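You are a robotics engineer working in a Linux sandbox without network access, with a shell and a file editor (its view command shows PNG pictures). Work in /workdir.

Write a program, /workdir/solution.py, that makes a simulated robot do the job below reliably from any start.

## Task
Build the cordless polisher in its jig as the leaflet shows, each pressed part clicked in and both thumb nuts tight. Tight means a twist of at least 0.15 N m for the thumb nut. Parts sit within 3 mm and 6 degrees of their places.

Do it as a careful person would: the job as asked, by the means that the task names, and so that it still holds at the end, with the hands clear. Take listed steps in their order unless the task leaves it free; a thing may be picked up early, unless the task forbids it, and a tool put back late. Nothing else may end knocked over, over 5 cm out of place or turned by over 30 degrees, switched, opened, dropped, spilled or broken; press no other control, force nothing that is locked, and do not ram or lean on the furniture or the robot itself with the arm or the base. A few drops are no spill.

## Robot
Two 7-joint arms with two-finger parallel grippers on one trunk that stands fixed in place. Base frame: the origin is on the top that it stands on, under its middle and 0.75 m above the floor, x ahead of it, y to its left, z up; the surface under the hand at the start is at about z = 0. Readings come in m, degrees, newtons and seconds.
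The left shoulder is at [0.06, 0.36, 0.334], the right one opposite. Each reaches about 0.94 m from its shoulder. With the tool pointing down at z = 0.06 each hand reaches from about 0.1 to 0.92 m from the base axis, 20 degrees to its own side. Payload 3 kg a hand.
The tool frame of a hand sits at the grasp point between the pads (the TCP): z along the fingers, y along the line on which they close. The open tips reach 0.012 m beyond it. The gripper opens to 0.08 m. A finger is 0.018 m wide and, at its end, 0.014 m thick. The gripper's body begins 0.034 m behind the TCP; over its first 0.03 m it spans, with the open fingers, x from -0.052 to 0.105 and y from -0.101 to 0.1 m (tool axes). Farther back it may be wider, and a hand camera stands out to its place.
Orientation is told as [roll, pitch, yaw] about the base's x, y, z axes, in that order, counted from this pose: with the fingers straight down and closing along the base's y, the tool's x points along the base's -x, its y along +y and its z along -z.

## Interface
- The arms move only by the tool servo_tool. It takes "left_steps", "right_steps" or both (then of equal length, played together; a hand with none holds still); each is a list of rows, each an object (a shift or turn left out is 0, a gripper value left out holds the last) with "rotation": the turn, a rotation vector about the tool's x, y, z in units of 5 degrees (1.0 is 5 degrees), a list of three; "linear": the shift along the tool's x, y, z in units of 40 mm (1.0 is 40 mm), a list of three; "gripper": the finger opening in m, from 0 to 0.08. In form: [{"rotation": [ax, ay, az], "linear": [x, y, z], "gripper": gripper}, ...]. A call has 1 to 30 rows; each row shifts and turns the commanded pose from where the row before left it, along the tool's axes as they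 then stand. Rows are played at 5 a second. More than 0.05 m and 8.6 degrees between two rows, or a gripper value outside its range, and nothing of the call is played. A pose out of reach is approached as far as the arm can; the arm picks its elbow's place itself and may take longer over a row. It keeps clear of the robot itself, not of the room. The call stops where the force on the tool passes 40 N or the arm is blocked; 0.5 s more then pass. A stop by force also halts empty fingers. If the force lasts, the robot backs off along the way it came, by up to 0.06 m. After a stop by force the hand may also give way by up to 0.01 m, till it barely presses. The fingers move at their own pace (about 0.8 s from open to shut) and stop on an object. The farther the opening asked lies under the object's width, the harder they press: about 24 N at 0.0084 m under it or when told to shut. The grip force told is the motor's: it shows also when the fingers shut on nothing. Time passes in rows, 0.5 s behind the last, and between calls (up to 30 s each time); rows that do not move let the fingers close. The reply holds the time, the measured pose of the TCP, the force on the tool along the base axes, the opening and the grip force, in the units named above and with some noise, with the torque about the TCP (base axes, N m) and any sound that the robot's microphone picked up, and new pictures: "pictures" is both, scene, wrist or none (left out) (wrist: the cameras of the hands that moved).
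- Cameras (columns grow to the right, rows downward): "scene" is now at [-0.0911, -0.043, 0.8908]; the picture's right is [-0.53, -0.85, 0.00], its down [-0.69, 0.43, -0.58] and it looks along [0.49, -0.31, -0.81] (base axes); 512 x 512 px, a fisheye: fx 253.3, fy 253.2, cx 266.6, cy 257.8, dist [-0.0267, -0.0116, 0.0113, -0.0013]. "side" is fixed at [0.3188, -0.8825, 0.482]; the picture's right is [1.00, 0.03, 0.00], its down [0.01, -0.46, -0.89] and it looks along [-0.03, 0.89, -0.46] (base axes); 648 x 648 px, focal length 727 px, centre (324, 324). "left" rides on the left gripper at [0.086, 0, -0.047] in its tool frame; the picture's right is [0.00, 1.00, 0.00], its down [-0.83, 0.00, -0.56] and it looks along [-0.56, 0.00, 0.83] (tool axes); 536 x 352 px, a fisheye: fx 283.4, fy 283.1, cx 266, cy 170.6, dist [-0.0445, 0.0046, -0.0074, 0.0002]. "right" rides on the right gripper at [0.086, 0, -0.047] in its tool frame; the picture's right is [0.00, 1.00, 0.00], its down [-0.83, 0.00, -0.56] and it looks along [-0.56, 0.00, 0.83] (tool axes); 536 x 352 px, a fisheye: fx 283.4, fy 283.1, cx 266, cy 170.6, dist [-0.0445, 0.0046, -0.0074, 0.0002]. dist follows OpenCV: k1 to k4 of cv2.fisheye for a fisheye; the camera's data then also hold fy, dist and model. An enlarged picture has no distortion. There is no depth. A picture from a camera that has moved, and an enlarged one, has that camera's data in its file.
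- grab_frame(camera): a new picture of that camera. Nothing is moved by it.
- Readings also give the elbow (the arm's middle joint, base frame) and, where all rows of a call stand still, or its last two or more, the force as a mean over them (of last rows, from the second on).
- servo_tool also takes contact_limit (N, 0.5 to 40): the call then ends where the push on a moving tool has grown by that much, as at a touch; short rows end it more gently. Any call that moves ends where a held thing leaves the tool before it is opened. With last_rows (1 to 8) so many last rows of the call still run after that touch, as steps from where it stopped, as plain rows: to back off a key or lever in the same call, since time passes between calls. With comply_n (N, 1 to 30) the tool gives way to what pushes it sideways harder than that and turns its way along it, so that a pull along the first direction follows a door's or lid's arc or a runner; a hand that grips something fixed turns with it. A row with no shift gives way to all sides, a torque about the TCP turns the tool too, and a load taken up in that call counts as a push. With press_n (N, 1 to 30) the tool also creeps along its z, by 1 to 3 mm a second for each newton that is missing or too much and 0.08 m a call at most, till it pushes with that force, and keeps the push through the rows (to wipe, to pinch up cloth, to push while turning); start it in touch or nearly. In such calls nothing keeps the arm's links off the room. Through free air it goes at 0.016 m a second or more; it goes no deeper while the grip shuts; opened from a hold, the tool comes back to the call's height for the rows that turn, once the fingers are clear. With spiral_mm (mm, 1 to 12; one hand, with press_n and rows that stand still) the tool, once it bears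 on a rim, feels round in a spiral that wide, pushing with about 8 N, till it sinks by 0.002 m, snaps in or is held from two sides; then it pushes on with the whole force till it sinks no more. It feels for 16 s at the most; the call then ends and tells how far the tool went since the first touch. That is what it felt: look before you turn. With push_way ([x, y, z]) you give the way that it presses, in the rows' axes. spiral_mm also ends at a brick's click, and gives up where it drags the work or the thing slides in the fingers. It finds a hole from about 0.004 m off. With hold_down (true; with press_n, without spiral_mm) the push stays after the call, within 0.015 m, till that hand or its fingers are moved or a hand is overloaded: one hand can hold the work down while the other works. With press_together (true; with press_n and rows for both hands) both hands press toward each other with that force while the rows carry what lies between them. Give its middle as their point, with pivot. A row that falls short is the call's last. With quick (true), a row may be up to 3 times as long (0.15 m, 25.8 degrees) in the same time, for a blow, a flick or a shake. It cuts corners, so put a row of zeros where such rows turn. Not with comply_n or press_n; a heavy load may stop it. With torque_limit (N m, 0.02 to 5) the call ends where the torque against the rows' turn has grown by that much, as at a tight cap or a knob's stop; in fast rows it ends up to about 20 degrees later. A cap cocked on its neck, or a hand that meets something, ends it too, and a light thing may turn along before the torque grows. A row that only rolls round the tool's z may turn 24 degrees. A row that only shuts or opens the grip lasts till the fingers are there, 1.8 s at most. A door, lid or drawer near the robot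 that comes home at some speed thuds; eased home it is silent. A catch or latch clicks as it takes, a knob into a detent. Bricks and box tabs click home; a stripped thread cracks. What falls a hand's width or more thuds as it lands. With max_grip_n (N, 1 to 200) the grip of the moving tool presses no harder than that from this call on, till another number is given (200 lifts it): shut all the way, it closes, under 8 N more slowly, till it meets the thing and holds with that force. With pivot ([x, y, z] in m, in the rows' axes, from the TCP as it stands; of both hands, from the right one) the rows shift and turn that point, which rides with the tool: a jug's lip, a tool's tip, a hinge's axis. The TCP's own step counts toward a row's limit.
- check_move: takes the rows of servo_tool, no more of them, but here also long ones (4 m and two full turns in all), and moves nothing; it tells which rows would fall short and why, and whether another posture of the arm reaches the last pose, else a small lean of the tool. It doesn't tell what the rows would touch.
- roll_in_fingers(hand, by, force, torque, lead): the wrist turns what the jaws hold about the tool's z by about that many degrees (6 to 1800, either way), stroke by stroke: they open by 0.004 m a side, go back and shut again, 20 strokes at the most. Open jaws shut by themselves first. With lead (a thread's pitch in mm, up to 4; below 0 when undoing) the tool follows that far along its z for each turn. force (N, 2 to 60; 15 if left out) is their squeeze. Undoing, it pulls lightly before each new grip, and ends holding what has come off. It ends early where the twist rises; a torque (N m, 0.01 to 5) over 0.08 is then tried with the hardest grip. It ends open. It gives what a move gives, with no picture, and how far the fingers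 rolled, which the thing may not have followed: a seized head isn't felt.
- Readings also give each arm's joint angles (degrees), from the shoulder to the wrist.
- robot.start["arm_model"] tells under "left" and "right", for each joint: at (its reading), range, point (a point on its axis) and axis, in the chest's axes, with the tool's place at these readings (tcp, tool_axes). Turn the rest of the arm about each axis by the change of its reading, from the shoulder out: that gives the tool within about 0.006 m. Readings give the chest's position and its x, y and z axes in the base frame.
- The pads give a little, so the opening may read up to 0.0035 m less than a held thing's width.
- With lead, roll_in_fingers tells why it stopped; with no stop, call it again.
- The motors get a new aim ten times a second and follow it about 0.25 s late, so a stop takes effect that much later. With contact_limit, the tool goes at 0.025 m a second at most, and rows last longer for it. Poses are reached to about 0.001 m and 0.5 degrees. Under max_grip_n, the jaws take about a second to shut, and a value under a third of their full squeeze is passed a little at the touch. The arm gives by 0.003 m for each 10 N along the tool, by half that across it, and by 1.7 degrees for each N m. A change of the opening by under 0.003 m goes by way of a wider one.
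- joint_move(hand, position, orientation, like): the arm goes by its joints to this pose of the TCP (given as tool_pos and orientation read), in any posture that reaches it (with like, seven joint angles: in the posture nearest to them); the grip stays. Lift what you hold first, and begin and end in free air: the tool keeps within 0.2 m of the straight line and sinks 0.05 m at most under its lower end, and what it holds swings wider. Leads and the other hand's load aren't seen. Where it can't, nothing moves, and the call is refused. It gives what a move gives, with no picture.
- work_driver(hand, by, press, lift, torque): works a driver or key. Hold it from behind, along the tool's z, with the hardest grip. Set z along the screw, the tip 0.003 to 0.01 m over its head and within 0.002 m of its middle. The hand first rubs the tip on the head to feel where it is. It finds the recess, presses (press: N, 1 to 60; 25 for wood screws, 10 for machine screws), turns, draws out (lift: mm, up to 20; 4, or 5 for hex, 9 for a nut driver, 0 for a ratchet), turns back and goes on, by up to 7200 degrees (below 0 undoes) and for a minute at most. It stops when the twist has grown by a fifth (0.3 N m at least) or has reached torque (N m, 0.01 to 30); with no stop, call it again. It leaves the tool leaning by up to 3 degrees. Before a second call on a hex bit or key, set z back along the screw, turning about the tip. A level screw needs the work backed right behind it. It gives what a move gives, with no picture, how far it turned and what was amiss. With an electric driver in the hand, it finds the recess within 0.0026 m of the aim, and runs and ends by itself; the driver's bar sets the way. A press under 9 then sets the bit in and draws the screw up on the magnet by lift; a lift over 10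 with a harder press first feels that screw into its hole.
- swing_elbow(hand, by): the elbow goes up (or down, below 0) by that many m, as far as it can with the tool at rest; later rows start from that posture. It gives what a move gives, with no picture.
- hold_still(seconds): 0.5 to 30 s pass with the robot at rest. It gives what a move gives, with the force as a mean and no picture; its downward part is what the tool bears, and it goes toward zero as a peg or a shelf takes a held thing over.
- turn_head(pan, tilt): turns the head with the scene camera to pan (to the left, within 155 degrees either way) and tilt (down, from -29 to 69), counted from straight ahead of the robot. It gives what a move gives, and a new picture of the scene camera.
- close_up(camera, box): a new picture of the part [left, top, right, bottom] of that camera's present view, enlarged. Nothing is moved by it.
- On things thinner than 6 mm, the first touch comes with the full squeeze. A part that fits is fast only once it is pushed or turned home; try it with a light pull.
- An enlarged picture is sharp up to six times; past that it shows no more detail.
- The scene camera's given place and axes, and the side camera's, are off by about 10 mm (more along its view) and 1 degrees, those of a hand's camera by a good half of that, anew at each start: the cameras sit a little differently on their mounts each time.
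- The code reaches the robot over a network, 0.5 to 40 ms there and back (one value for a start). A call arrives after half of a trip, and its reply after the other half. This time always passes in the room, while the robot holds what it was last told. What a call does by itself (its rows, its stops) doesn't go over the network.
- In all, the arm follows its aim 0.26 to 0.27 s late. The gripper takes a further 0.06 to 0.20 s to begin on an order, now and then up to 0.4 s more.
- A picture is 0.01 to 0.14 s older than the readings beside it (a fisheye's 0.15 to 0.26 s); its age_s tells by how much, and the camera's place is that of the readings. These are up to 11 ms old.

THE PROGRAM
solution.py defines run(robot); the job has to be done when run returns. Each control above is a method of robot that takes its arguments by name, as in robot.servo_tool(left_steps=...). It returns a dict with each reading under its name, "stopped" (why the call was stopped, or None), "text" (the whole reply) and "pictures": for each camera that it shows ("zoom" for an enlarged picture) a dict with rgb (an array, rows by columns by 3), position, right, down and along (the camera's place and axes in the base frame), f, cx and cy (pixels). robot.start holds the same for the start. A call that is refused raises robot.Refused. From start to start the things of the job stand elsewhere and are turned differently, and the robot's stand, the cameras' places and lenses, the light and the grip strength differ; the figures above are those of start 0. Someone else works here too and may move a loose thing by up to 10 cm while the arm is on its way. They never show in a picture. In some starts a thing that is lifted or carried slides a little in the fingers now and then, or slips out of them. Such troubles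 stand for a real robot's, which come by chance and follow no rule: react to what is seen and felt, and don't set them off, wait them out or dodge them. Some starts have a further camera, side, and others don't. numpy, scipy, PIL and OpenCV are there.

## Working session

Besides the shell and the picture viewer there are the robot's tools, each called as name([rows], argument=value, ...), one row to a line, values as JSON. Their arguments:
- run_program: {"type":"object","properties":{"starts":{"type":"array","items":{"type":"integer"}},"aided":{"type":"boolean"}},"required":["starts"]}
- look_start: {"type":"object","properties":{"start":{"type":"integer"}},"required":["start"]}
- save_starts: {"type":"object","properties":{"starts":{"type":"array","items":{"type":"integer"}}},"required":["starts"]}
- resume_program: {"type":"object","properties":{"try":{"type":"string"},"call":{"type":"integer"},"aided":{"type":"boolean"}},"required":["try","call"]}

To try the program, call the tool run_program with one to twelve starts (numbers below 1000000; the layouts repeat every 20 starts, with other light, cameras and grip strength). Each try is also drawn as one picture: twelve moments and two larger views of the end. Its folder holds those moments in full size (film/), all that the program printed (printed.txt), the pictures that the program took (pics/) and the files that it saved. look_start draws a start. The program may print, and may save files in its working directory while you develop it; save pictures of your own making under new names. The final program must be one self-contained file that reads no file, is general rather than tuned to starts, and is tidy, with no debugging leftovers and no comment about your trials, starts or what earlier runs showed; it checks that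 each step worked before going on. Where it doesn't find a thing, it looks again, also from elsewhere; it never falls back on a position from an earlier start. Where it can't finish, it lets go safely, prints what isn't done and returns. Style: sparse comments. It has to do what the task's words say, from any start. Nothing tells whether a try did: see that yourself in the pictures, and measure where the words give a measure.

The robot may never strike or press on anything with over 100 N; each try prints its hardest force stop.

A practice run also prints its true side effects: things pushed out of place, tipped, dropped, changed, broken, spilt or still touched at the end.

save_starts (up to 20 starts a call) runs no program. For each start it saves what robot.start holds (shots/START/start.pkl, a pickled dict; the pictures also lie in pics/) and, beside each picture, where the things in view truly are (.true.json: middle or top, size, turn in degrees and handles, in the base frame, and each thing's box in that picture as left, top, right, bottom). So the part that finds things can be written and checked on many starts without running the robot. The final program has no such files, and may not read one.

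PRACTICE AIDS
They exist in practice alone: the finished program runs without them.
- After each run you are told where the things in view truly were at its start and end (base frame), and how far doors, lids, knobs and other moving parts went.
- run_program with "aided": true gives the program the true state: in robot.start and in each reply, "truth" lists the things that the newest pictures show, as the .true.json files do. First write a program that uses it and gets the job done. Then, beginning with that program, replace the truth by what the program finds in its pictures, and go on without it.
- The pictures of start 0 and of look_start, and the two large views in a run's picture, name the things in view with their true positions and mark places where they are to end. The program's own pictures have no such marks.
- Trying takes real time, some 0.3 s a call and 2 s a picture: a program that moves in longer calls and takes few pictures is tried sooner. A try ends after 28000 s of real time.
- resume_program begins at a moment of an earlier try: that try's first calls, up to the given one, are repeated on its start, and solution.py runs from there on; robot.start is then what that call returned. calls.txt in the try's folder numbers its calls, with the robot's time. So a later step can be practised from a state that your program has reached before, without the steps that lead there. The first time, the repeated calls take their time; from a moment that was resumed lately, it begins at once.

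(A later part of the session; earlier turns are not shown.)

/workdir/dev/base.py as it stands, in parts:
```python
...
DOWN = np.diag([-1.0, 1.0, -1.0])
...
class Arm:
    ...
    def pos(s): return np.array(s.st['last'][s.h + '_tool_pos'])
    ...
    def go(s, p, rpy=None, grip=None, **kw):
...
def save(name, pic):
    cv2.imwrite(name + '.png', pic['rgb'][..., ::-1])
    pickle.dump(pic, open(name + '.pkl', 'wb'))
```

View /tmp/a.png

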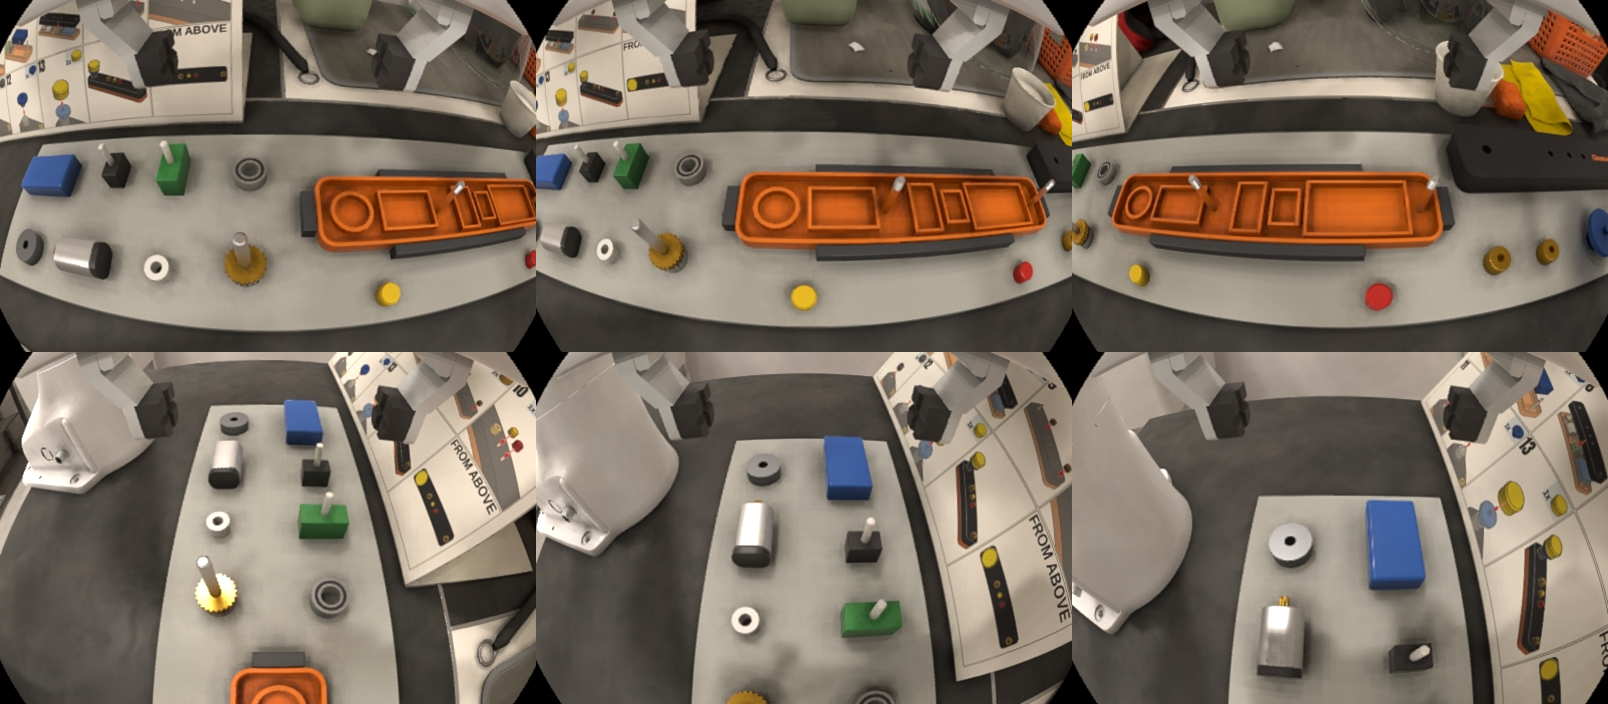

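View /tmp/b.png

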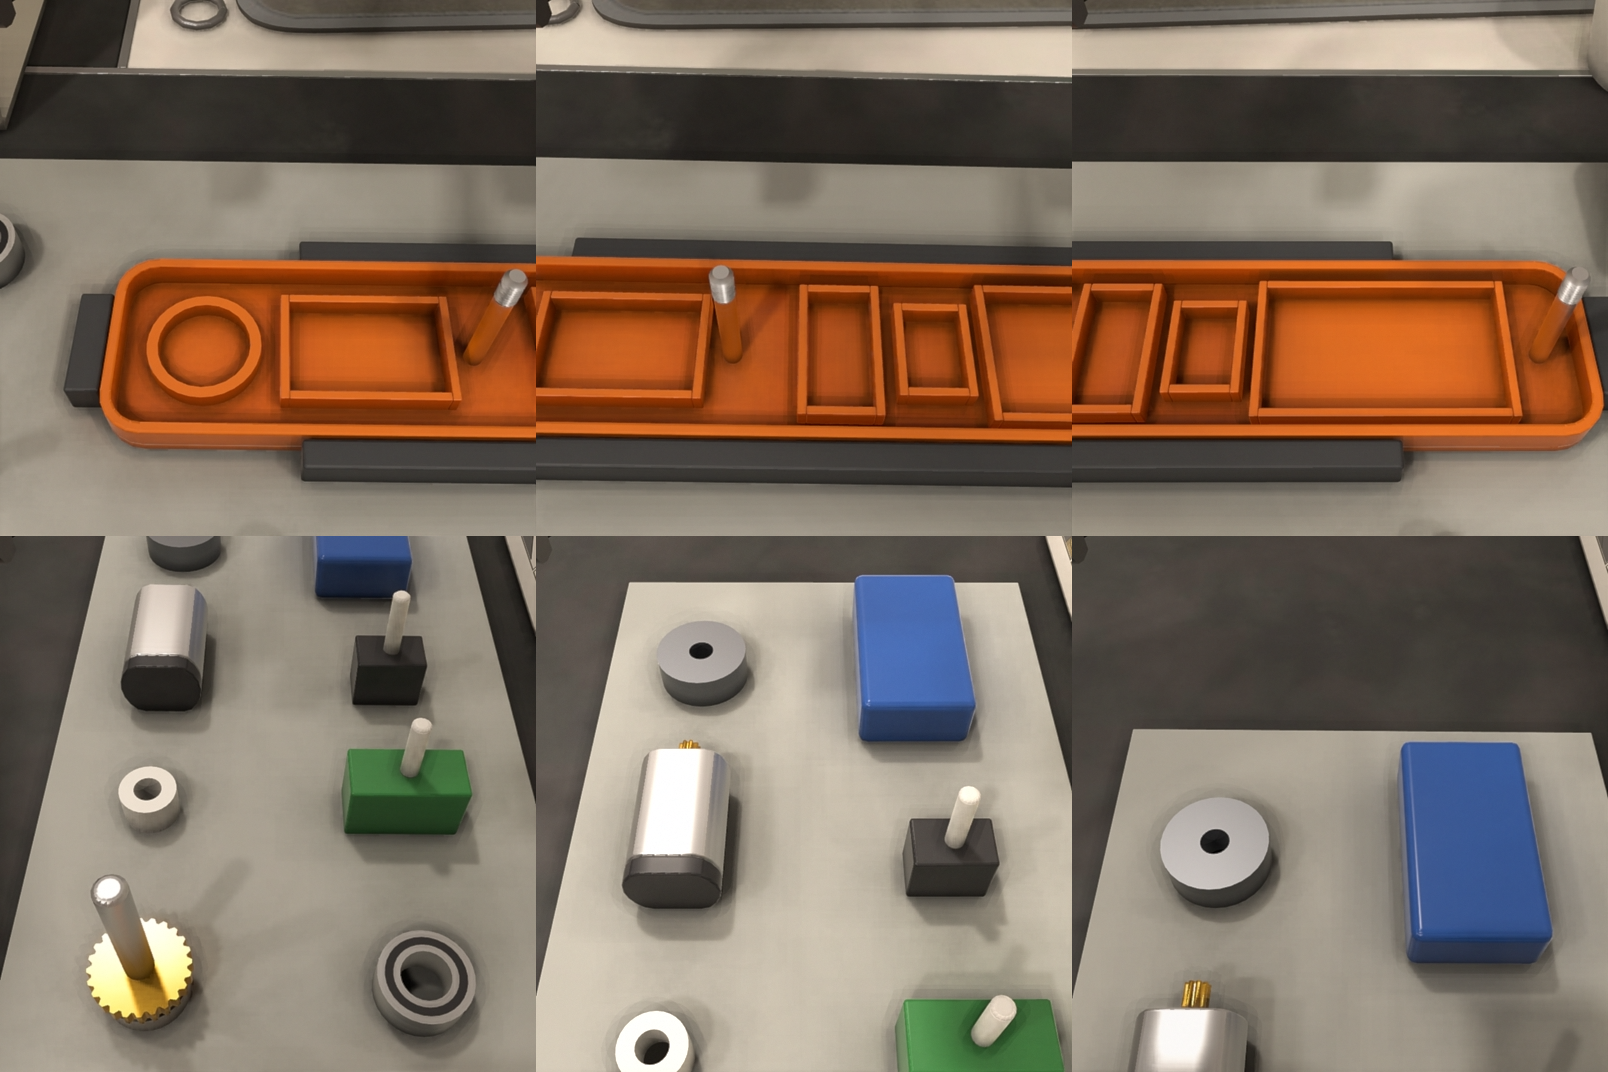

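```bash
cd /workdir; cat >> dev/base.py <<'EOF'

def project(pic, P):
    d = np.asarray(P, float) - pic['position']
    x, y, z = d @ pic['right'], d @ pic['down'], d @ pic['along']
    if pic.get('model') == 'fisheye':
        r = np.hypot(x, y) + 1e-12
        t = np.arctan2(r, z)
        k = pic['dist']
        s = t * (1 + k[0] * t**2 + k[1] * t**4 + k[2] * t**6 + k[3] * t**8) / r
        return np.stack([pic['cx'] + pic['f'] * s * x, pic['cy'] + pic['fy'] * s * y], -1)
    return np.stack([pic['cx'] + pic['f'] * x / z, pic['cy'] + pic['f'] * y / z], -1)

def zoom_at(robot, arm, cam0, P, half, name):
    r = robot.hold_still(seconds=0.5); arm.st['last'] = r
    h = arm.h
    pic = dict(cam0)
    R = arm.R
    pic['position'] = arm.pos + R @ [0.086, 0, -0.047]
    pic['right'], pic['down'], pic['along'] = R @ [0, 1, 0], R @ [-0.8262, 0, -0.5633], R @ [-0.5633, 0, 0.8262]
    u, v = project(pic, P)
    u, v = np.clip(u, half, 536 - half), np.clip(v, half, 352 - half)
    z = robot.close_up(camera=h, box=[int(u - half), int(v - half), int(u + half), int(v + half)])
    p = z['pictures']['zoom']; p['tcp'] = arm.pos; p['R'] = R; p['keys'] = list(z.keys())
    save(name, p)
EOF
cat dev/base.py > solution.py; cat >> solution.py <<'EOF'

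def run(robot):
    st = {'last': robot.start}
    L, R = Arm(robot, 'left', st), Arm(robot, 'right', st)
    cam = robot.start['pictures']['right']
    L.go([L.pos[0], L.pos[1], 0.42], [0, 0, 0])
    L.go([0.33, 0.62, 0.50], [0, 0, 40])
    R.go([R.pos[0], R.pos[1], 0.35], [0, 0, 0])
    R.go([0.30, -0.02, 0.35], [0, 0, 60])
    def view(A, P, yaw, name, h=0.10, back=0.0, half=70, tilt=0):
        Rm = Rot.from_euler('z', yaw, degrees=True).as_matrix() @ Rot.from_euler('y', tilt, degrees=True).as_matrix()
        rpy = Rot.from_matrix(Rm).as_euler('xyz', degrees=True)
        A.go(np.array(P) + Rm @ [back, 0, h], rpy)
        zoom_at(robot, A, cam, P, half, name)
    for yaw, ys in ((0, (-0.1, -0.02, 0.06)), (90, (0.06, -0.02, -0.1)), (180, (-0.1, -0.02, 0.06))):
        for y in ys:
            view(R, [0.267, y, 0.02], yaw, f'R_sh_{yaw}_{y}', half=100)
    view(R, [0.267, 0.04, 0.02], 90, 'R_sh_low', h=0.12, tilt=-20, half=100)
    view(R, [0.267, -0.05, 0.02], 90, 'R_sh_top', h=0.12, tilt=25, half=100)
    P = dict(bearing=[0.307, 0.155, 0.012], spindle=[0.232, 0.155, 0.035], bush=[0.227, 0.215, 0.012], speed=[0.307, 0.215, 0.028], switch=[0.307, 0.27, 0.028], motor=[0.227, 0.285, 0.017], ring=[0.227, 0.355, 0.012], battery=[0.302, 0.355, 0.016])
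    for n, p in P.items():
        view(R, p, 135, f'R_{n}_a', h=0.11, back=0.02, half=55)
    for n, p in list(P.items())[::-1]:
        view(R, p, 95, f'R_{n}_b', h=0.12, back=-0.03, half=48, tilt=-22)
    R.go([0.267, 0.1, 0.2], [0, 0, 90])
    for dy in (0, -0.008, -0.016):
      for yaw, lean, side in ((90, 0, 0), (90, 10, 0), (90, 20, 0), (90, 0, 10), (90, 0, 20), (100, 0, 0), (110, 0, 0), (120, 0, 0), (270, 0, 0)):
        Rm = (Rot.from_euler('y', side, degrees=True) * Rot.from_euler('x', lean, degrees=True) * Rot.from_euler('z', yaw, degrees=True)).as_matrix() @ DOWN
        rows = R.rows(np.array([0.227, 0.281 + dy, 0.022]), Rm)
        r = robot.check_move(right_steps=rows); print(dy, yaw, lean, side, r['text'][:220])
    R.go([0.33, -0.1, 0.4], [0, 0, 30])
    R.go([0.33, -0.62, 0.50], [0, 0, -40])
    L.go([0.33, 0.3, 0.50], [0, 0, 0])
    L.go([0.30, 0.02, 0.35], [0, 0, -60])
    for yaw, ys in ((0, (-0.1, 0.06)), (-90, (0.06, -0.1)), (-170, (-0.1, 0.06))):
        for y in ys:
            view(L, [0.267, y, 0.02], yaw, f'L_sh_{yaw}_{y}', half=100)
    P = dict(wheel=[0.209, 0.06, 0.012], button=[0.209, -0.12, 0.012], nut=[0.227, -0.21, 0.012], top1=[0.316, -0.23, 0.03], top2=[0.316, -0.32, 0.03], plate=[0.23, -0.345, 0.02], top3=[0.316, -0.41, 0.03], pad=[0.23, -0.43, 0.017])
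    for n, p in P.items():
        view(L, p, -135, f'L_{n}_a', h=0.12, back=0.0, half=90 if n[:3] == 'top' else 55)
    for n, p in list(P.items())[::-1]:
        view(L, p, -95, f'L_{n}_b', h=0.12, back=-0.03, half=90 if n[:3] == 'top' else 48, tilt=-22)
    L.go([0.267, -0.1, 0.2], [0, 0, -90])
    for p in ([0.23, -0.43, 0.021], [0.23, -0.345, 0.025], [0.316, -0.327, 0.022]):
      for yaw, lean in ((-90, 0), (-90, -5), (-90, -10), (-90, -15), (-90,-25),(-135, 0), (-135, -7), (-135, -15), (-180, 0), (-180, -7), (-180, -15)):
        Rm = (Rot.from_euler('x', lean, degrees=True) * Rot.from_euler('z', yaw, degrees=True)).as_matrix() @ DOWN
        rows = L.rows(np.array(p), Rm)
        r = robot.check_move(left_steps=rows); print(p, yaw, lean, r['text'][:220])
EOF
```

```text
(no output)
```

run_program(starts=[0])

```text
start 0: the program ran to its end; ended at 142 s after 217 calls; force stops 0; side effects: none; picture: runs/006_start0/film.png
truly, at the start (base frame, m): ball bearing middle [0.307, 0.155, 0.012], turned -90.0 degrees; spindle bush middle [0.227, 0.215, 0.012], turned -90.0 degrees; motor middle [0.227, 0.285, 0.017], turned -90.0 degrees; battery pack middle [0.302, 0.355, 0.016], turned -90.0 degrees; top shell middle [0.316, -0.327, 0.018], turned -90.0 degrees; balance ring middle [0.227, 0.355, 0.012], turned -90.0 degrees; geared spindle middle [0.232, 0.155, 0.035], turned -90.0 degrees; speed control middle [0.307, 0.215, 0.028], turned -90.0 degrees; switch middle [0.307, 0.27, 0.028], turned -90.0 degrees; thumb nut middle [0.227, -0.21, 0.012], turned -90.0 degrees; thumb nut middle [0.227, -0.265, 0.012], turned -90.0 degrees; speed wheel middle [0.209, 0.06, 0.012], turned -90.0 degrees; power button middle [0.209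, -0.12, 0.012], turned -90.0 degrees; backing plate middle [0.23, -0.345, 0.02], turned -90.0 degrees; polishing pad middle [0.23, -0.43, 0.017], turned -90.0 degrees; white helmet right vent slider middle [0.702, -0.182, 0.246], slid to -0.0 (shut 0.0, open 0.009)
truly, at the end (base frame, m): ball bearing middle [0.307, 0.155, 0.012], turned -90.0 degrees; spindle bush middle [0.227, 0.215, 0.012], turned -90.0 degrees; motor middle [0.227, 0.285, 0.017], turned -90.0 degrees; battery pack middle [0.302, 0.355, 0.016], turned -90.0 degrees; top shell middle [0.316, -0.327, 0.018], turned -90.0 degrees; balance ring middle [0.227, 0.355, 0.012], turned -90.0 degrees; geared spindle middle [0.232, 0.155, 0.035], turned -90.0 degrees; speed control middle [0.307, 0.215, 0.028], turned -90.0 degrees; switch middle [0.307, 0.27, 0.028], turned -90.0 degrees; thumb nut middle [0.227, -0.21, 0.012], turned -90.0 degrees; thumb nut middle [0.227, -0.265, 0.012], turned -90.0 degrees; speed wheel middle [0.209, 0.06, 0.012], turned -90.0 degrees; power button middle [0.209, -0.12, 0.012], turned -90.0 degrees; backing plate middle [0.23, -0.345, 0.02], turned -90.0 degrees; polishing pad middle [0.23, -0.43, 0.017], turned -90.0 degrees; polisher housing middle [0.272, -0.03, 0.03], turned -90.0 degrees
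truly, parts that move: white helmet right vent slider slides from 0 (shut) to 9 (open) mm: -0 at the start, -0 to -0 on the way, -0 at the end; white helmet visor turns from 0 (shut) to 75 (open) degrees: -0 at the start, -0 to -0 on the way, -0 at the end
 reaches the last pose)
[0.316, -0.327, 0.022] -90 0 left hand would fall short: row 1, 2, 3, 4, 5, 6, 7, 8, 9 (row 1: joint 5, 6 at its end (1 is at the shoulder); short by 0.021 m and 1.0 degrees; another posture of the arm reaches the last pose)
[0.316, -0.327, 0.022] -90 -5 left hand would fall short: row 1, 2, 3, 4, 5, 6, 7, 8, 9 (row 1: joint 5, 6 at its end (1 is at the shoulder); short by 0.011 m and 1.0 degrees; another posture of the arm reaches the last pose)
[0.316, -0.327, 0.022] -90 -10 left hand would fall short: row 2, 3, 4, 5, 6, 7, 8, 9 (row 2: joint 5, 6 at its end (1 is at the shoulder); short by 0.011 m and 1.0 degrees; another posture of the arm reaches the last pose)
[0.316, -0.327, 0.022] -90 -15 left hand would fall short: row 3, 4, 5, 6, 7, 8, 9 (row 3: joint 5, 6 at its end (1 is at the shoulder); short by 0.011 m and 1.0 degrees; another posture of the arm reaches the last pose)
[0.316, -0.327, 0.022] -90 -25 left hand would fall short: row 7, 8, 9 (row 7: joint 5, 6 at its end (1 is at the shoulder); short by 0.032 m and 1.0 degrees; another posture of the arm reaches the last pose)
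[0.316, -0.327, 0.022] -135 0 left hand would fall short: row 1, 2, 3, 4, 5, 6, 7, 8, 9 (row 1: joint 5, 6 at its end (1 is at the shoulder); short by 0.021 m and 3.0 degrees; another posture of the arm reaches the last pose)
[0.316, -0.327, 0.022] -135 -7 left hand would fall short: row 2, 3, 4, 5, 6, 7, 8, 9 (row 2: joint 5, 6 at its end (1 is at the shoulder); short by 0.031 m and 4.0 degrees; another posture of the arm reaches the last pose)
[0.316, -0.327, 0.022] -135 -15 left hand would fall short: row 4, 5, 6, 7, 8, 9 (row 4: joint 5, 6, 7 at its end (1 is at the shoulder); short by 0.04 m and 5.0 degrees; another posture of the arm reaches the last pose)
[0.316, -0.327, 0.022] -180 0 left hand would fall short: row 1, 2, 3, 4, 5, 6, 7, 8, 9, 10, 11, 12 (row 1: joint 5, 6 at its end (1 is at the shoulder); short by 0.011 m and 3.0 degrees; another posture of the arm reaches the last pose)
[0.316, -0.327, 0.022] -180 -7 left hand would fall short: row 2, 3, 4, 5, 6, 7, 8, 9, 10, 11 (row 2: joint 5, 6 at its end (1 is at the shoulder); short by 0.034 m and 8.0 degrees; another posture of the arm reaches the last pose)
[0.316, -0.327, 0.022] -180 -15 left hand would fall short: row 3, 4, 5, 6, 7, 8, 9, 10, 11 (row 3: joint 6, 7 at its end (1 is at the shoulder); short by 0.012 m and 3.0 degrees; another posture of the arm reaches the last pose)
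```

```bash
cd /workdir/runs/006_start0; grep -v "^\[" printed.txt | sed -e 's/right hand would fall short://; s/the arm would meet the robot.s body/BODY/; s/no clear posture reaches the last pose from here/none/; s/ degrees about the base axes//' | awk '/ go /{print $0; next}{print substr($0,1,110)}' | sed -e 's/  */ /g' | awk 'NR<8 || (NR>26)' | cut -c1-170
```

```text
left go [0.4563 0.2707 0.42 ] [0, 0, 0] -> [0.4563, 0.2702, 0.4208] [0.0, -0.1, 0.0] None [7.5, -27.8, 4.4, 133.4, 2.1, 74.3, 10.8]
left go [0.33 0.62 0.5 ] [0, 0, 40] -> [0.3292, 0.6207, 0.4991] [0.1, 0.0, 39.9] None [-16.2, -35.4, -19.9, 125.5, -11.4, 88.3, 7.7]
right go [ 0.5527 -0.0886 0.35 ] [0, 0, 0] -> [0.5519, -0.0891, 0.35] [0.0, -0.1, 0.0] None [24.1, 1.6, 4.8, 113.9, -0.2, 64.4, 29.0]
right go [ 0.3 -0.02 0.35] [0, 0, 60] -> [0.2999, -0.0199, 0.35] [-0.2, 0.1, 60.4] None [39.9, -24.4, 13.7, 140.4, 6.0, 63.6, -10.6]
right go [ 0.267 -0.1 0.12 ] [0. 0. 0.] -> [0.2654, -0.0982, 0.1191] [0.1, 0.2, -0.5] None [28.3, -9.1, 26.9, 168.0, 12.4, 20.6, 43.8]
right go [ 0.267 -0.02 0.12 ] [0. 0. 0.] -> [0.2675, -0.0196, 0.1199] [-0.1, 0.1, 0.0] None [26.6, 0.8, 31.8, 156.5, -1.0, 23.0, 59.3]
right go [0.267 0.06 0.12 ] [0. 0. 0.] -> [0.2665, 0.0596, 0.1202] [-0.1, -0.1, -0.1] None [31.4, 11.0, 30.8, 143.5, -12.4, 27.6, 72.9]
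right go [0.3133 0.1975 0.128 ] [ 0. -22. 95.] -> [0.313, 0.1976, 0.1284] [0.1, -22.0, 95.2] None [0.5, 50.2, 61.3, 121.0, -65.9, 27.9, 8.4]
right go [0.3133 0.1425 0.128 ] [ 0. -22. 95.] -> [0.3122, 0.1425, 0.1288] [-0.2, -22.1, 95.1] None [-8.3, 45.5, 63.4, 130.6, -67.9, 23.8, 9.0]
right go [0.2333 0.1425 0.112 ] [ 0. -22. 95.] -> [0.2335, 0.1435, 0.1116] [-0.3, -22.1, 94.9] None [0.5, 40.8, 59.2, 134.9, -77.7, 18.6, 26.8]
right go [0.2383 0.0825 0.135 ] [ 0. -22. 95.] -> [0.2378, 0.082, 0.135] [-0.1, -22.2, 94.8] None [-15.1, 33.0, 68.1, 146.2, -72.8, 14.4, 20.6]
right go [0.3133 0.0825 0.112 ] [ 0. -22. 95.] -> [0.3137, 0.0815, 0.112] [0.3, -21.6, 95.1] None [-16.3, 42.2, 62.8, 138.8, -70.9, 19.0, 8.0]
right go [0.267 0.1 0.2 ] [0, 0, 90] -> [0.2675, 0.1, 0.2] [0.1, -0.4, 89.9] None [-16.9, 34.1, 84.2, 132.7, -44.3, 52.4, 6.6]
0 90 0 0 row 6 (row 6: BODY; short by 0.023 m and 0.0 degrees; none; it does with the tool turned by [11.0, 1
0 90 10 0 row 6 (row 6: BODY; short by 0.012 m and 0.0 degrees; none; it does with the tool turned by [0.0, 1
0 90 20 0 every row is in reach
0 90 0 10 row 6 (row 6: BODY; short by 0.011 m and 0.0 degrees; none; it does with the tool turned by [0.0, 1
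0 90 0 20 every row is in reach
0 100 0 0 row 6 (row 6: BODY; short by 0.004 m and 0.0 degrees; none; it does with the tool turned by [-3.0, 
0 110 0 0 every row is in reach
0 120 0 0 every row is in reach
0 270 0 0 row 19, 20, 21, 22, 23 (row 19: the arm would meet the other arm; short by 0.005 m and 3.0 degrees;
-0.008 90 0 0 row 6 (row 6: BODY; short by 0.013 m and 0.0 degrees; none; it does with the tool turned by [0.
-0.008 90 10 0 every row is in reach
-0.008 90 20 0 every row is in reach
-0.008 90 0 10 every row is in reach
-0.008 90 0 20 every row is in reach
-0.008 100 0 0 every row is in reach
-0.008 110 0 0 every row is in reach
-0.008 120 0 0 every row is in reach
-0.008 270 0 0 row 20, 21, 22, 23 (row 20: the arm would meet the other arm; short by 0.011 m and 8.0 degrees
-0.016 90 0 0 row 6 (row 6: BODY; short by 0.004 m and 0.0 degrees; none; it does with the tool turned by [0.
-0.016 90 10 0 every row is in reach
-0.016 90 20 0 every row is in reach
-0.016 90 0 10 every row is in reach
-0.016 90 0 20 every row is in reach
-0.016 100 0 0 every row is in reach
-0.016 110 0 0 every row is in reach
-0.016 120 0 0 every row is in reach
-0.016 270 0 0 row 20, 21, 22, 23 (row 20: the arm would meet the other arm; short by 0.009 m and 7.0 degrees
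right go [ 0.33 -0.1 0.4 ] [0, 0, 30] -> [0.3301, -0.0982, 0.3999] [0.1, -0.1, 30.3] None [-76.7, 50.7, 135.3, 138.3, -33.3, 83.7, 45.0]
right go [ 0.33 -0.62 0.5 ] [0, 0, -40] -> [0.3288, -0.619, 0.5043] [-0.1, -0.2, -40.1] None [-126.2, 76.0, 137.6, 119.1, -49.7, 120.6, 50.6]
left go [0.33 0.3 0.5 ] [0, 0, 0] -> [0.3301, 0.3002, 0.4999] [-0.1, -0.1, 0.1] None [4.0, -50.4, 5.0, 136.5, 3.9, 93.7, 7.5]
left go [0.3 0.02 0.35] [0, 0, -60] -> [0.2998, 0.0196, 0.352] [-0.1, 0.0, -60.1] None [27.8, -26.3, 24.6, 140.1, 11.9, 64.7, -15.2]
left go [ 0.267 -0.1 0.12 ] [0. 0. 0.] -> [0.2668, -0.0988, 0.1184] [0.0, 0.1, 0.0] None [28.7, 17.4, 35.2, 136.2, -19.4, 30.9, 79.4]
left go [0.267 0.06 0.12 ] [0. 0. 0.] -> [0.2677, 0.0581, 0.1195] [-0.1, -0.1, 0.1] None [18.4, -4.6, 38.9, 162.4, 7.9, 21.3, 50.0]
left go [0.267 0.06 0.12 ] [ 0. 0. -90.] -> [0.2665, 0.0606, 0.1207] [-0.1, 0.0, -90.0] None [27.2, -4.8, 29.8, 162.8, 6.7, 21.5, -39.4]
left go [ 0.267 -0.1 0.12 ] [ 0. 0. -90.] -> [0.2666, -0.0993, 0.1206] [-0.1, 0.0, -90.0] None [34.3, 16.0, 30.0, 136.4, -15.7, 30.6, -13.1]
left go [ 0.267 -0.1 0.12 ] [ 0. 0. -170.] -> [0.2682, -0.1003, 0.1191] [0.2, -0.1, -170.0] None [20.0, 19.9, 43.4, 135.6, -25.8, 32.1, -86.2]
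left go [0.267 0.06 0.12 ] [ 0. 0. -170.] -> [0.2677, 0.0601, 0.1197] [0.2, -0.1, -170.0] None [4.8, -6.2, 53.8, 162.4, 14.0, 21.7, -124.6]
left go [0.209 0.06 0.132] [ 0. 0. -135.] -> [0.2078, 0.0604, 0.132] [0.0, 0.0, -135.1] None [15.0, -17.7, 57.5, 166.4, 33.8, 27.4, -94.6]
left go [ 0.209 -0.12 0.132] [ 0. 0. -135.] -> [0.2099, -0.1202, 0.1324] [0.0, 0.3, -135.2] None [15.4, 22.0, 55.1, 135.3, -31.9, 36.2, -40.0]
left go [ 0.227 -0.21 0.132] [ 0. 0. -135.] -> [0.2276, -0.2105, 0.1312] [-0.3, 0.2, -134.6] None [28.3, 34.9, 47.4, 115.4, -36.1, 45.8, -37.5]
left go [ 0.316 -0.23 0.15 ] [ 0. 0. -135.] -> [0.3162, -0.2292, 0.1506] [-0.3, -0.4, -134.9] None [25.9, 39.2, 45.7, 104.4, -34.5, 51.6, -47.4]
left go [ 0.316 -0.32 0.15 ] [ 0. 0. -135.] -> [0.3152, -0.3197, 0.1486] [-0.4, 0.0, -135.3] None [39.8, 52.0, 41.3, 79.8, -35.9, 62.0, -48.1]
left go [ 0.23 -0.345 0.14 ] [ 0. 0. -135.] -> [0.2316, -0.3456, 0.1404] [0.1, 0.3, -134.5] None [46.2, 53.2, 42.1, 79.9, -38.0, 61.5, -39.4]
left go [ 0.316 -0.41 0.15 ] [ 0. 0. -135.] -> [0.3098, -0.4061, 0.1488] [-0.2, -0.1, -135.3] None [61.8, 75.6, 36.9, 28.5, -35.8, 81.4, -56.7]
left go [ 0.23 -0.43 0.137] [ 0. 0. -135.] -> [0.3001, -0.4092, 0.1472] [0.0, 0.1, -135.3] None [62.0, 75.0, 36.9, 30.2, -36.1, 80.6, -55.4]
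left go [ 0.2363 -0.3575 0.117 ] [ 0. -22. -95.] -> [0.2466, -0.365, 0.1223] [1.4, -18.4, -102.0] None [41.2, 52.7, 40.2, 90.2, -39.3, 34.0, -6.9]
left go [ 0.3223 -0.3375 0.13 ] [ 0. -22. -95.] -> [0.3225, -0.3379, 0.13] [-0.3, -22.3, -94.8] None [33.0, 51.4, 40.7, 93.6, -36.6, 28.8, -8.3]
left go [ 0.2363 -0.2725 0.12 ] [ 0. -22. -95.] -> [0.2364, -0.2722, 0.1205] [0.3, -22.1, -94.9] None [34.1, 38.7, 37.6, 115.6, -40.9, 16.3, 4.3]
left go [ 0.3223 -0.2475 0.13 ] [ 0. -22. -95.] -> [0.3223, -0.2479, 0.1298] [0.0, -22.0, -95.0] None [21.3, 41.2, 43.7, 113.9, -38.3, 20.4, -7.5]
left go [ 0.3223 -0.1575 0.13 ] [ 0. -22. -95.] -> [0.3212, -0.1573, 0.1291] [0.2, -22.1, -95.0] None [8.6, 32.1, 47.9, 131.1, -37.8, 12.4, -10.4]
left go [ 0.2333 -0.1375 0.112 ] [ 0. -22. -95.] -> [0.2332, -0.137, 0.1132] [-0.1, -22.5, -94.8] None [21.7, 24.5, 39.1, 141.4, -41.3, 1.7, 2.0]
left go [ 0.2153 -0.0475 0.112 ] [ 0. -22. -95.] -> [0.2155, -0.0479, 0.1122] [0.3, -22.2, -94.9] None [11.7, 14.9, 42.9, 157.2, -43.0, -6.7, 0.7]
left go [0.2153 0.1325 0.112 ] [ 0. -22. -95.] -> [0.2164, 0.1322, 0.1143] [0.0, -22.0, -95.2] None [-53.9, 28.7, 115.2, 173.8, 90.0, -13.3, -127.5]
left go [ 0.267 -0.1 0.2 ] [0, 0, -90] -> [0.2452, -0.0022, 0.1645] [0.0, -9.5, -92.2] None [19.1, 18.4, 47.4, 127.1, 163.4, -32.8, -194.8]
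```

```bash
cd /workdir/runs/006_start0; python3 -c "
import cv2, numpy as np, pickle
r=lambda n:cv2.resize(cv2.imread(n+'.png')[::-1,::-1],(400,400),interpolation=cv2.INTER_AREA)
N='bearing spindle bush speed switch motor ring battery'.split()
cv2.imwrite('/tmp/a.png', np.vstack([np.hstack([r(f'R_{n}_{s}') for n in N[k:k+4]]) for k in (0,4) for s in 'ab']))
N='wheel_a button_a nut_a plate_a pad_a top1_a top2_a top3_a button_b nut_b plate_b pad_b top1_b top2_b top3_b wheel_b'.split()
cv2.imwrite('/tmp/b.png', np.vstack([np.hstack([r(f'L_{n}') for n in N[k:k+4]]) for k in (0,4,8,12)]))
p=pickle.load(open('R_bush_a.pkl','rb')); print({k:v for k,v in p.items() if k!='rgb'})
"
```

```text
{'position': array([0.271 , 0.1667, 0.1707]), 'right': array([-0.7075, -0.7067, -0.0033]), 'down': array([-0.5847,  0.5827,  0.5644]), 'along': array([-0.397 ,  0.4012, -0.8255]), 'f': 1265.2, 'cx': 282.6, 'cy': 556.4, 'age_s': 0.196, 'tcp': array([0.2114, 0.2282, 0.1234]), 'R': array([[ 7.05867270e-01, -7.08344123e-01,  8.63087109e-06],
       [-7.08335522e-01, -7.05858639e-01,  4.93650399e-03],
       [-3.49065142e-03, -3.49063015e-03, -9.99987815e-01]]), 'keys': ['stopped', 'text', '4.46 times; it has an f, cx and cy of its own', 'pictures']}
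```

View /tmp/a.png

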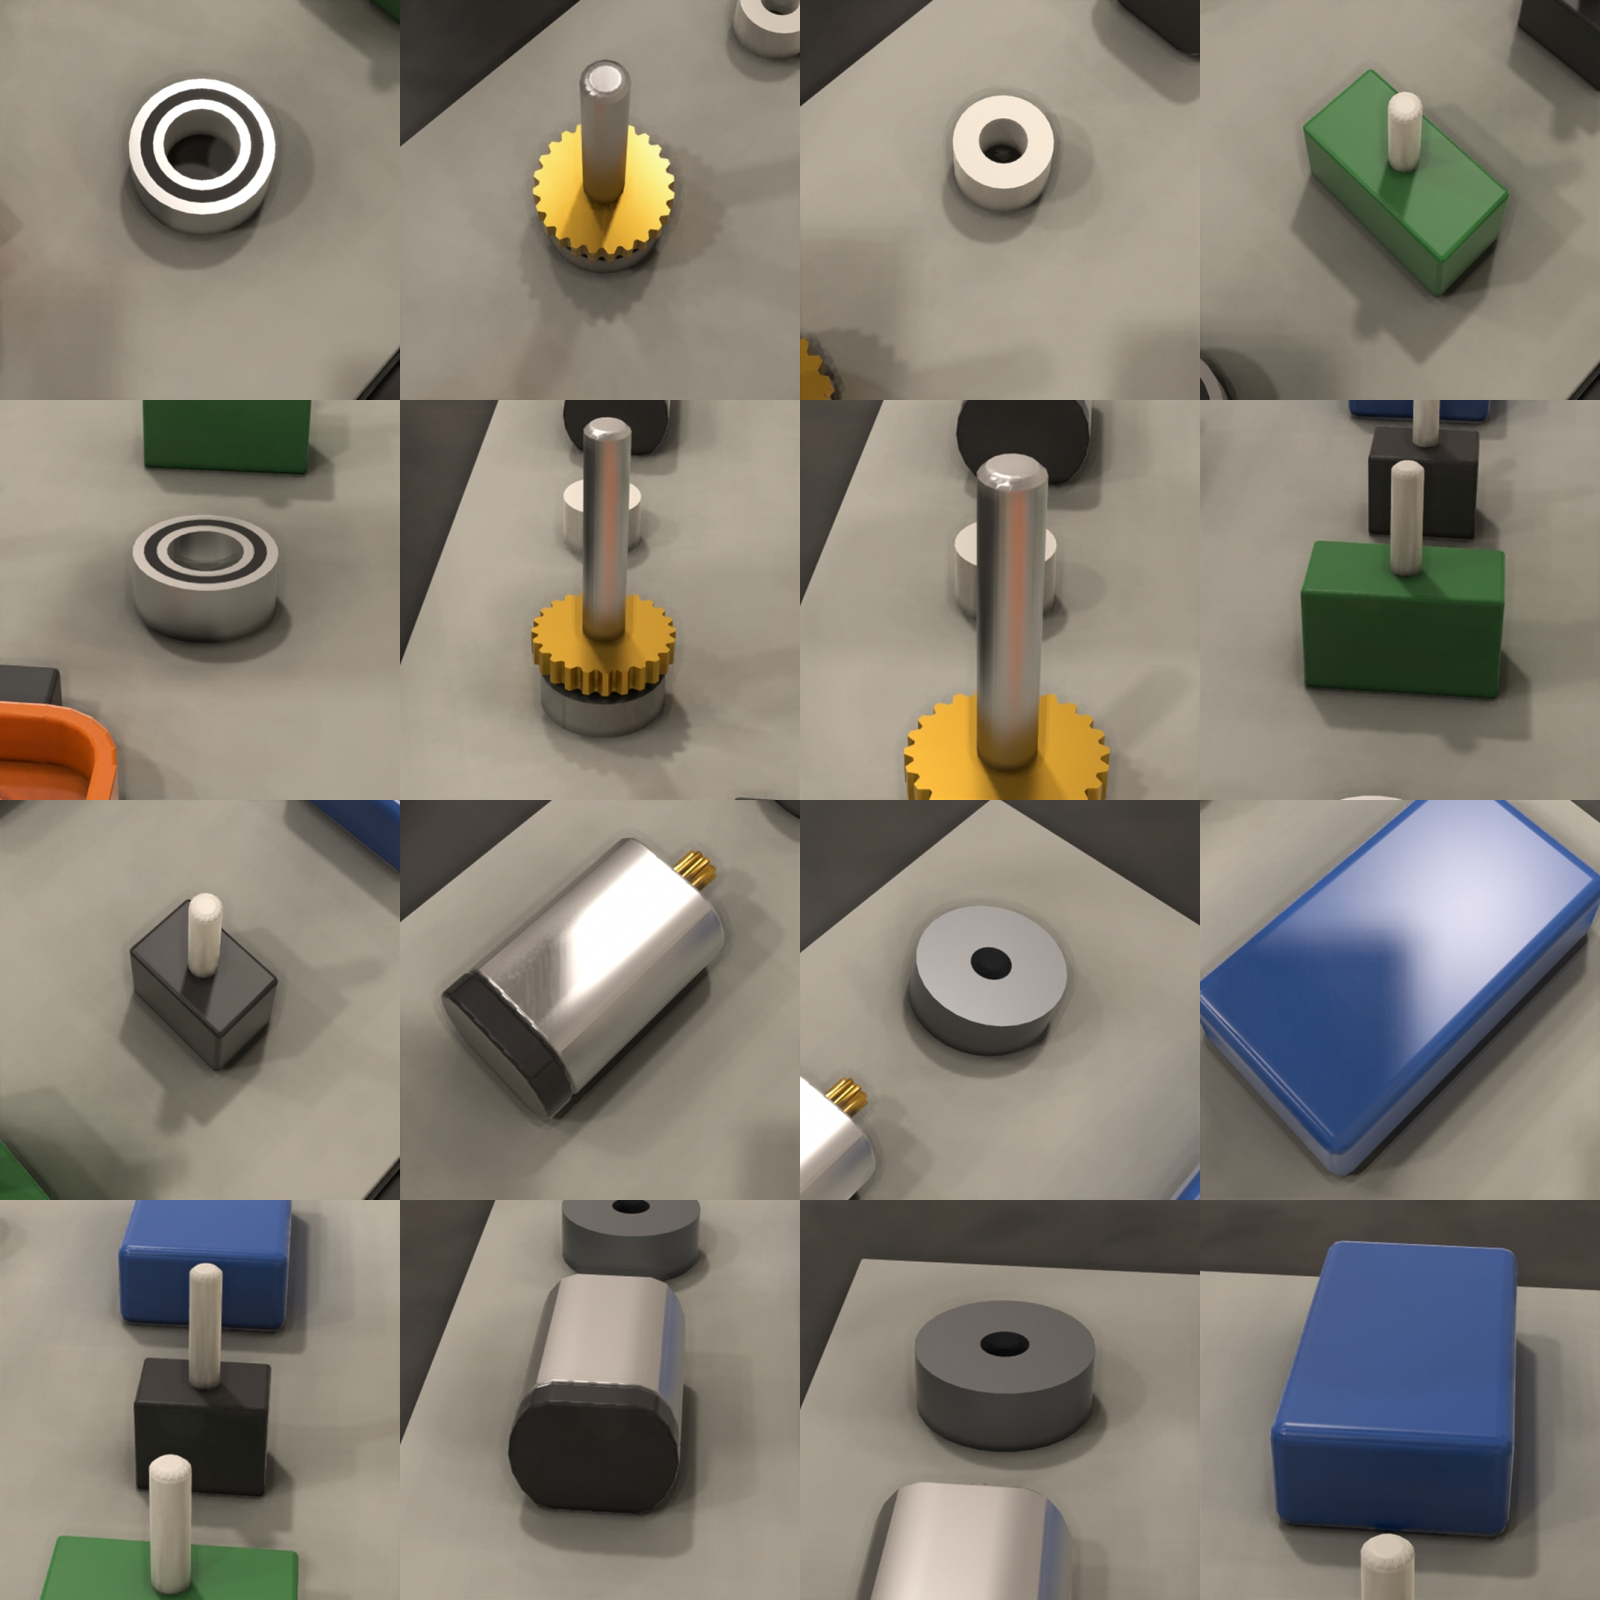

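View /tmp/b.png

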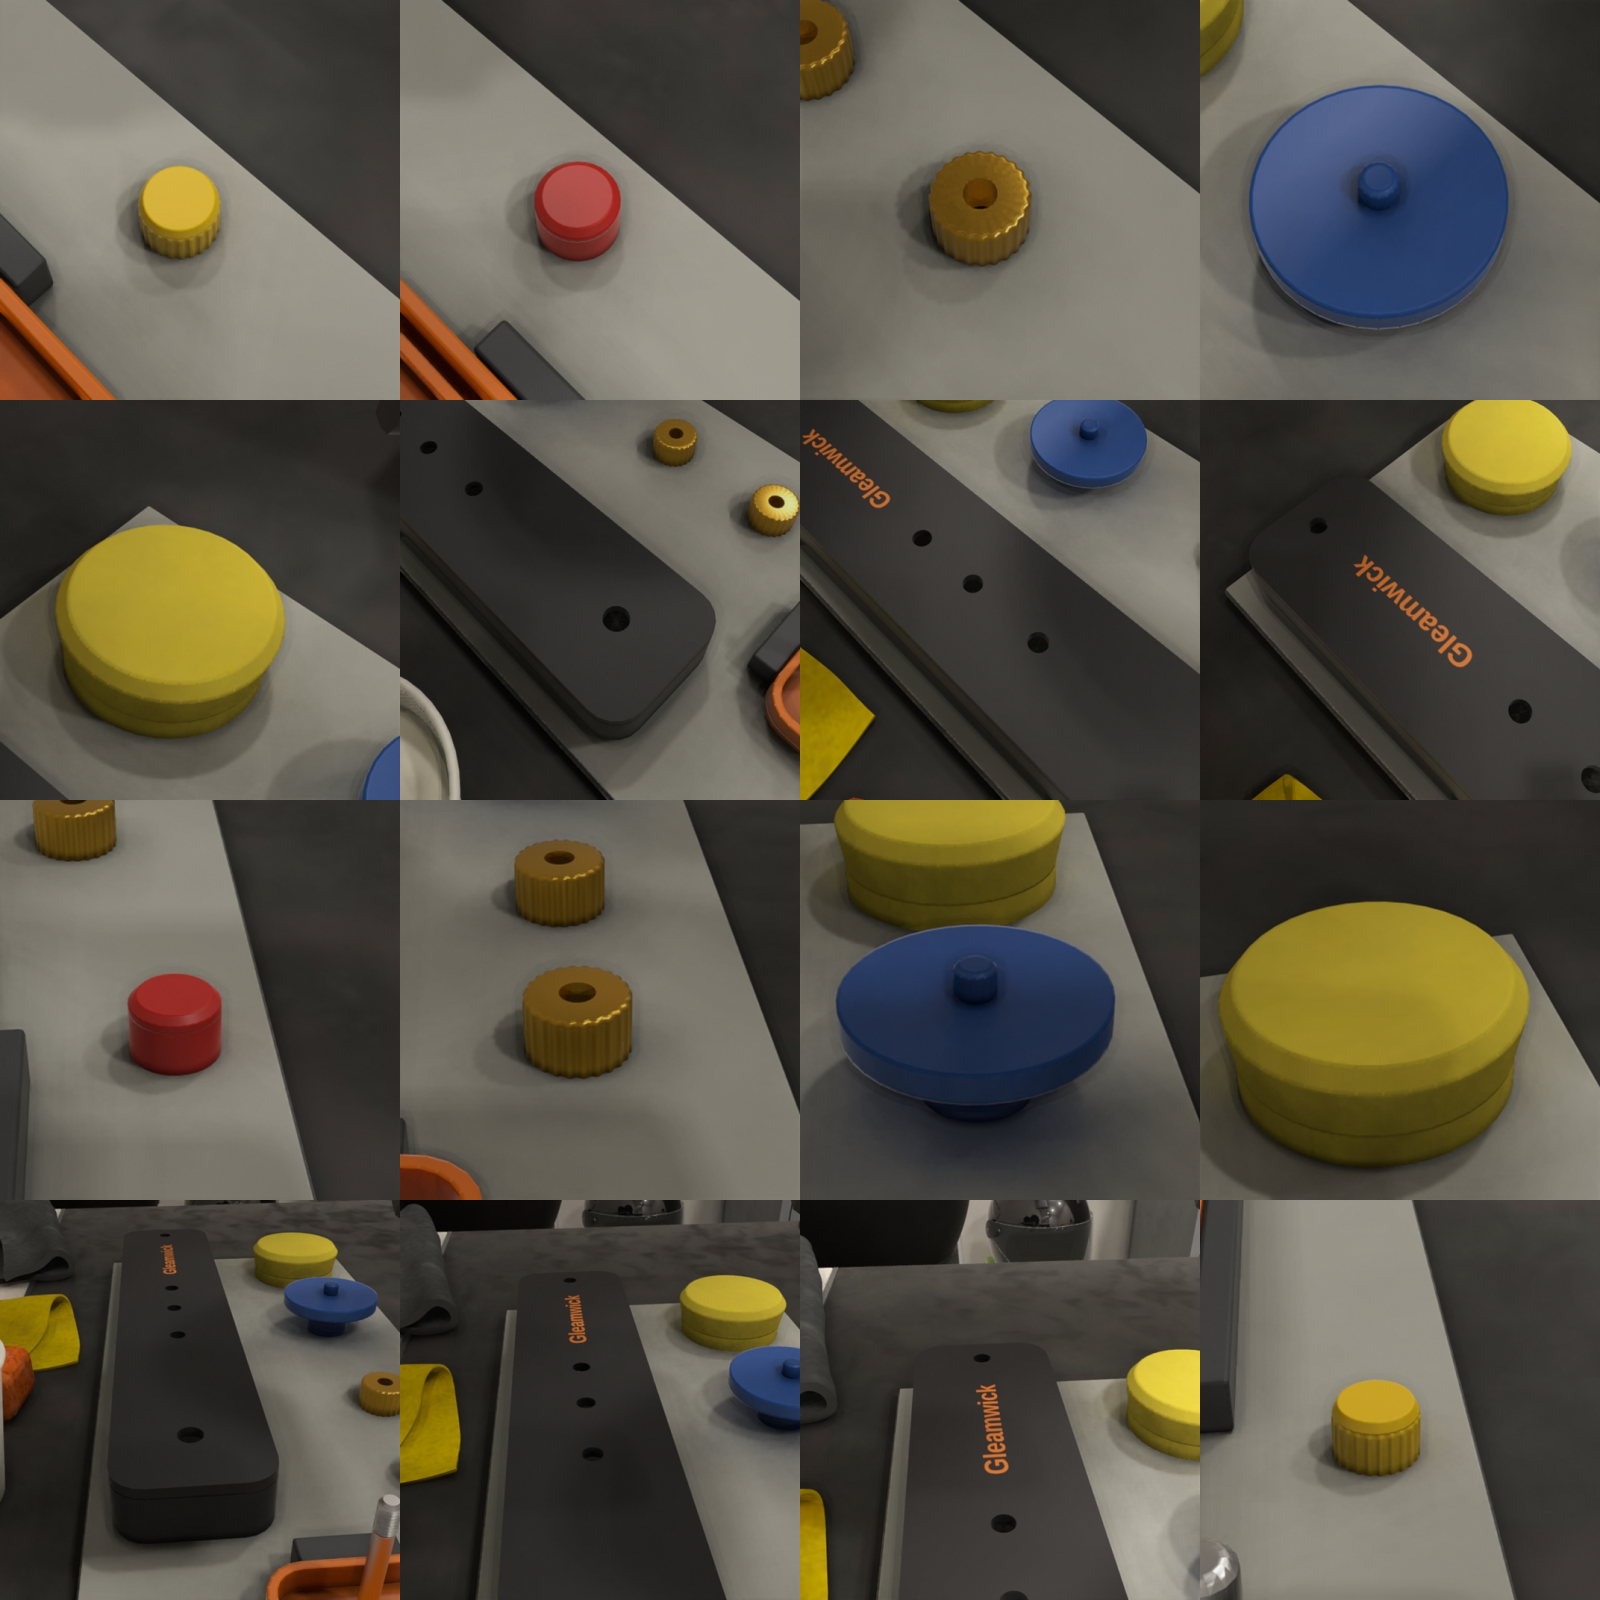

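```bash
cd /workdir; cat > /tmp/t.py <<'EOF'
import sys; sys.path.insert(0,'dev')
from base import *
import glob
np.set_printoptions(suppress=True,precision=4,linewidth=200)
O=[]
for f in sorted(glob.glob('runs/006_start0/*.pkl')):
    p=pickle.load(open(f,'rb')); R=p['R']
    C=np.stack([p['right'],p['down'],p['along']],1)
    C0=np.array([[0,1,0],[-0.8262,0,-0.5633],[-0.5633,0,0.8262]]).T
    O.append(np.r_[R.T@(p['position']-p['tcp'])*1000, np.degrees(Rot.from_matrix(R.T@C@C0.T).as_rotvec())])
O=np.array(O); print(O.mean(0),O.std(0)); print(O[:8])
def rect(p,z,x0,x1,y0,y1,res):
    xs=np.arange(x1,x0,-res); ys=np.arange(y1,y0,-res)
    X,Y=np.meshgrid(xs,ys,indexing='ij')
    uv=project(p,np.stack([X,Y,X*0+z],-1)).astype('float32')
    return cv2.remap(p['rgb'][...,::-1].copy(),uv[...,0],uv[...,1],cv2.INTER_CUBIC)
out=[]
for n in ['R_sh_0_0.06','R_sh_0_-0.1','R_sh_180_0.06','R_sh_180_-0.1','R_sh_top']:
    p=pickle.load(open(f'runs/006_start0/{n}.pkl','rb'))
    im=rect(p,0.018,0.232,0.312,-0.18,0.12,0.0002)
    for k in range(0,1500,50): cv2.line(im,(k,0),(k,6 if k%250 else 14),(255,255,255),1)
    for k in range(0,400,50): cv2.line(im,(0,k),(8,k),(255,255,255),1)
    out.append(im)
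cv2.imwrite('/tmp/a.png',np.vstack(out[:4]))
EOF
python3 /tmp/t.py
```

```text
[ 85.6196   0.0841 -47.6442  -0.0156   0.0862  -0.0128] [0.5251 0.8155 0.1836 0.0711 0.0695 0.0342]
[[ 85.2879  -0.4846 -47.6532  -0.0619   0.0964   0.0255]
 [ 85.6455  -0.8459 -47.6239  -0.0885   0.0506   0.0363]
 [ 85.1506  -0.2743 -47.7511  -0.1379   0.1283  -0.0504]
 [ 85.4632  -1.0703 -47.6605  -0.1328   0.0397  -0.0073]
 [ 85.1464  -0.5989 -47.4505  -0.1145   0.0551  -0.0464]
 [ 85.4708  -1.0257 -47.5808  -0.0437  -0.0052  -0.0026]
 [ 85.2235  -0.6856 -47.5513  -0.069    0.0719  -0.0317]
 [ 85.4672  -0.8041 -47.4002  -0.0349  -0.022    0.0662]]
```

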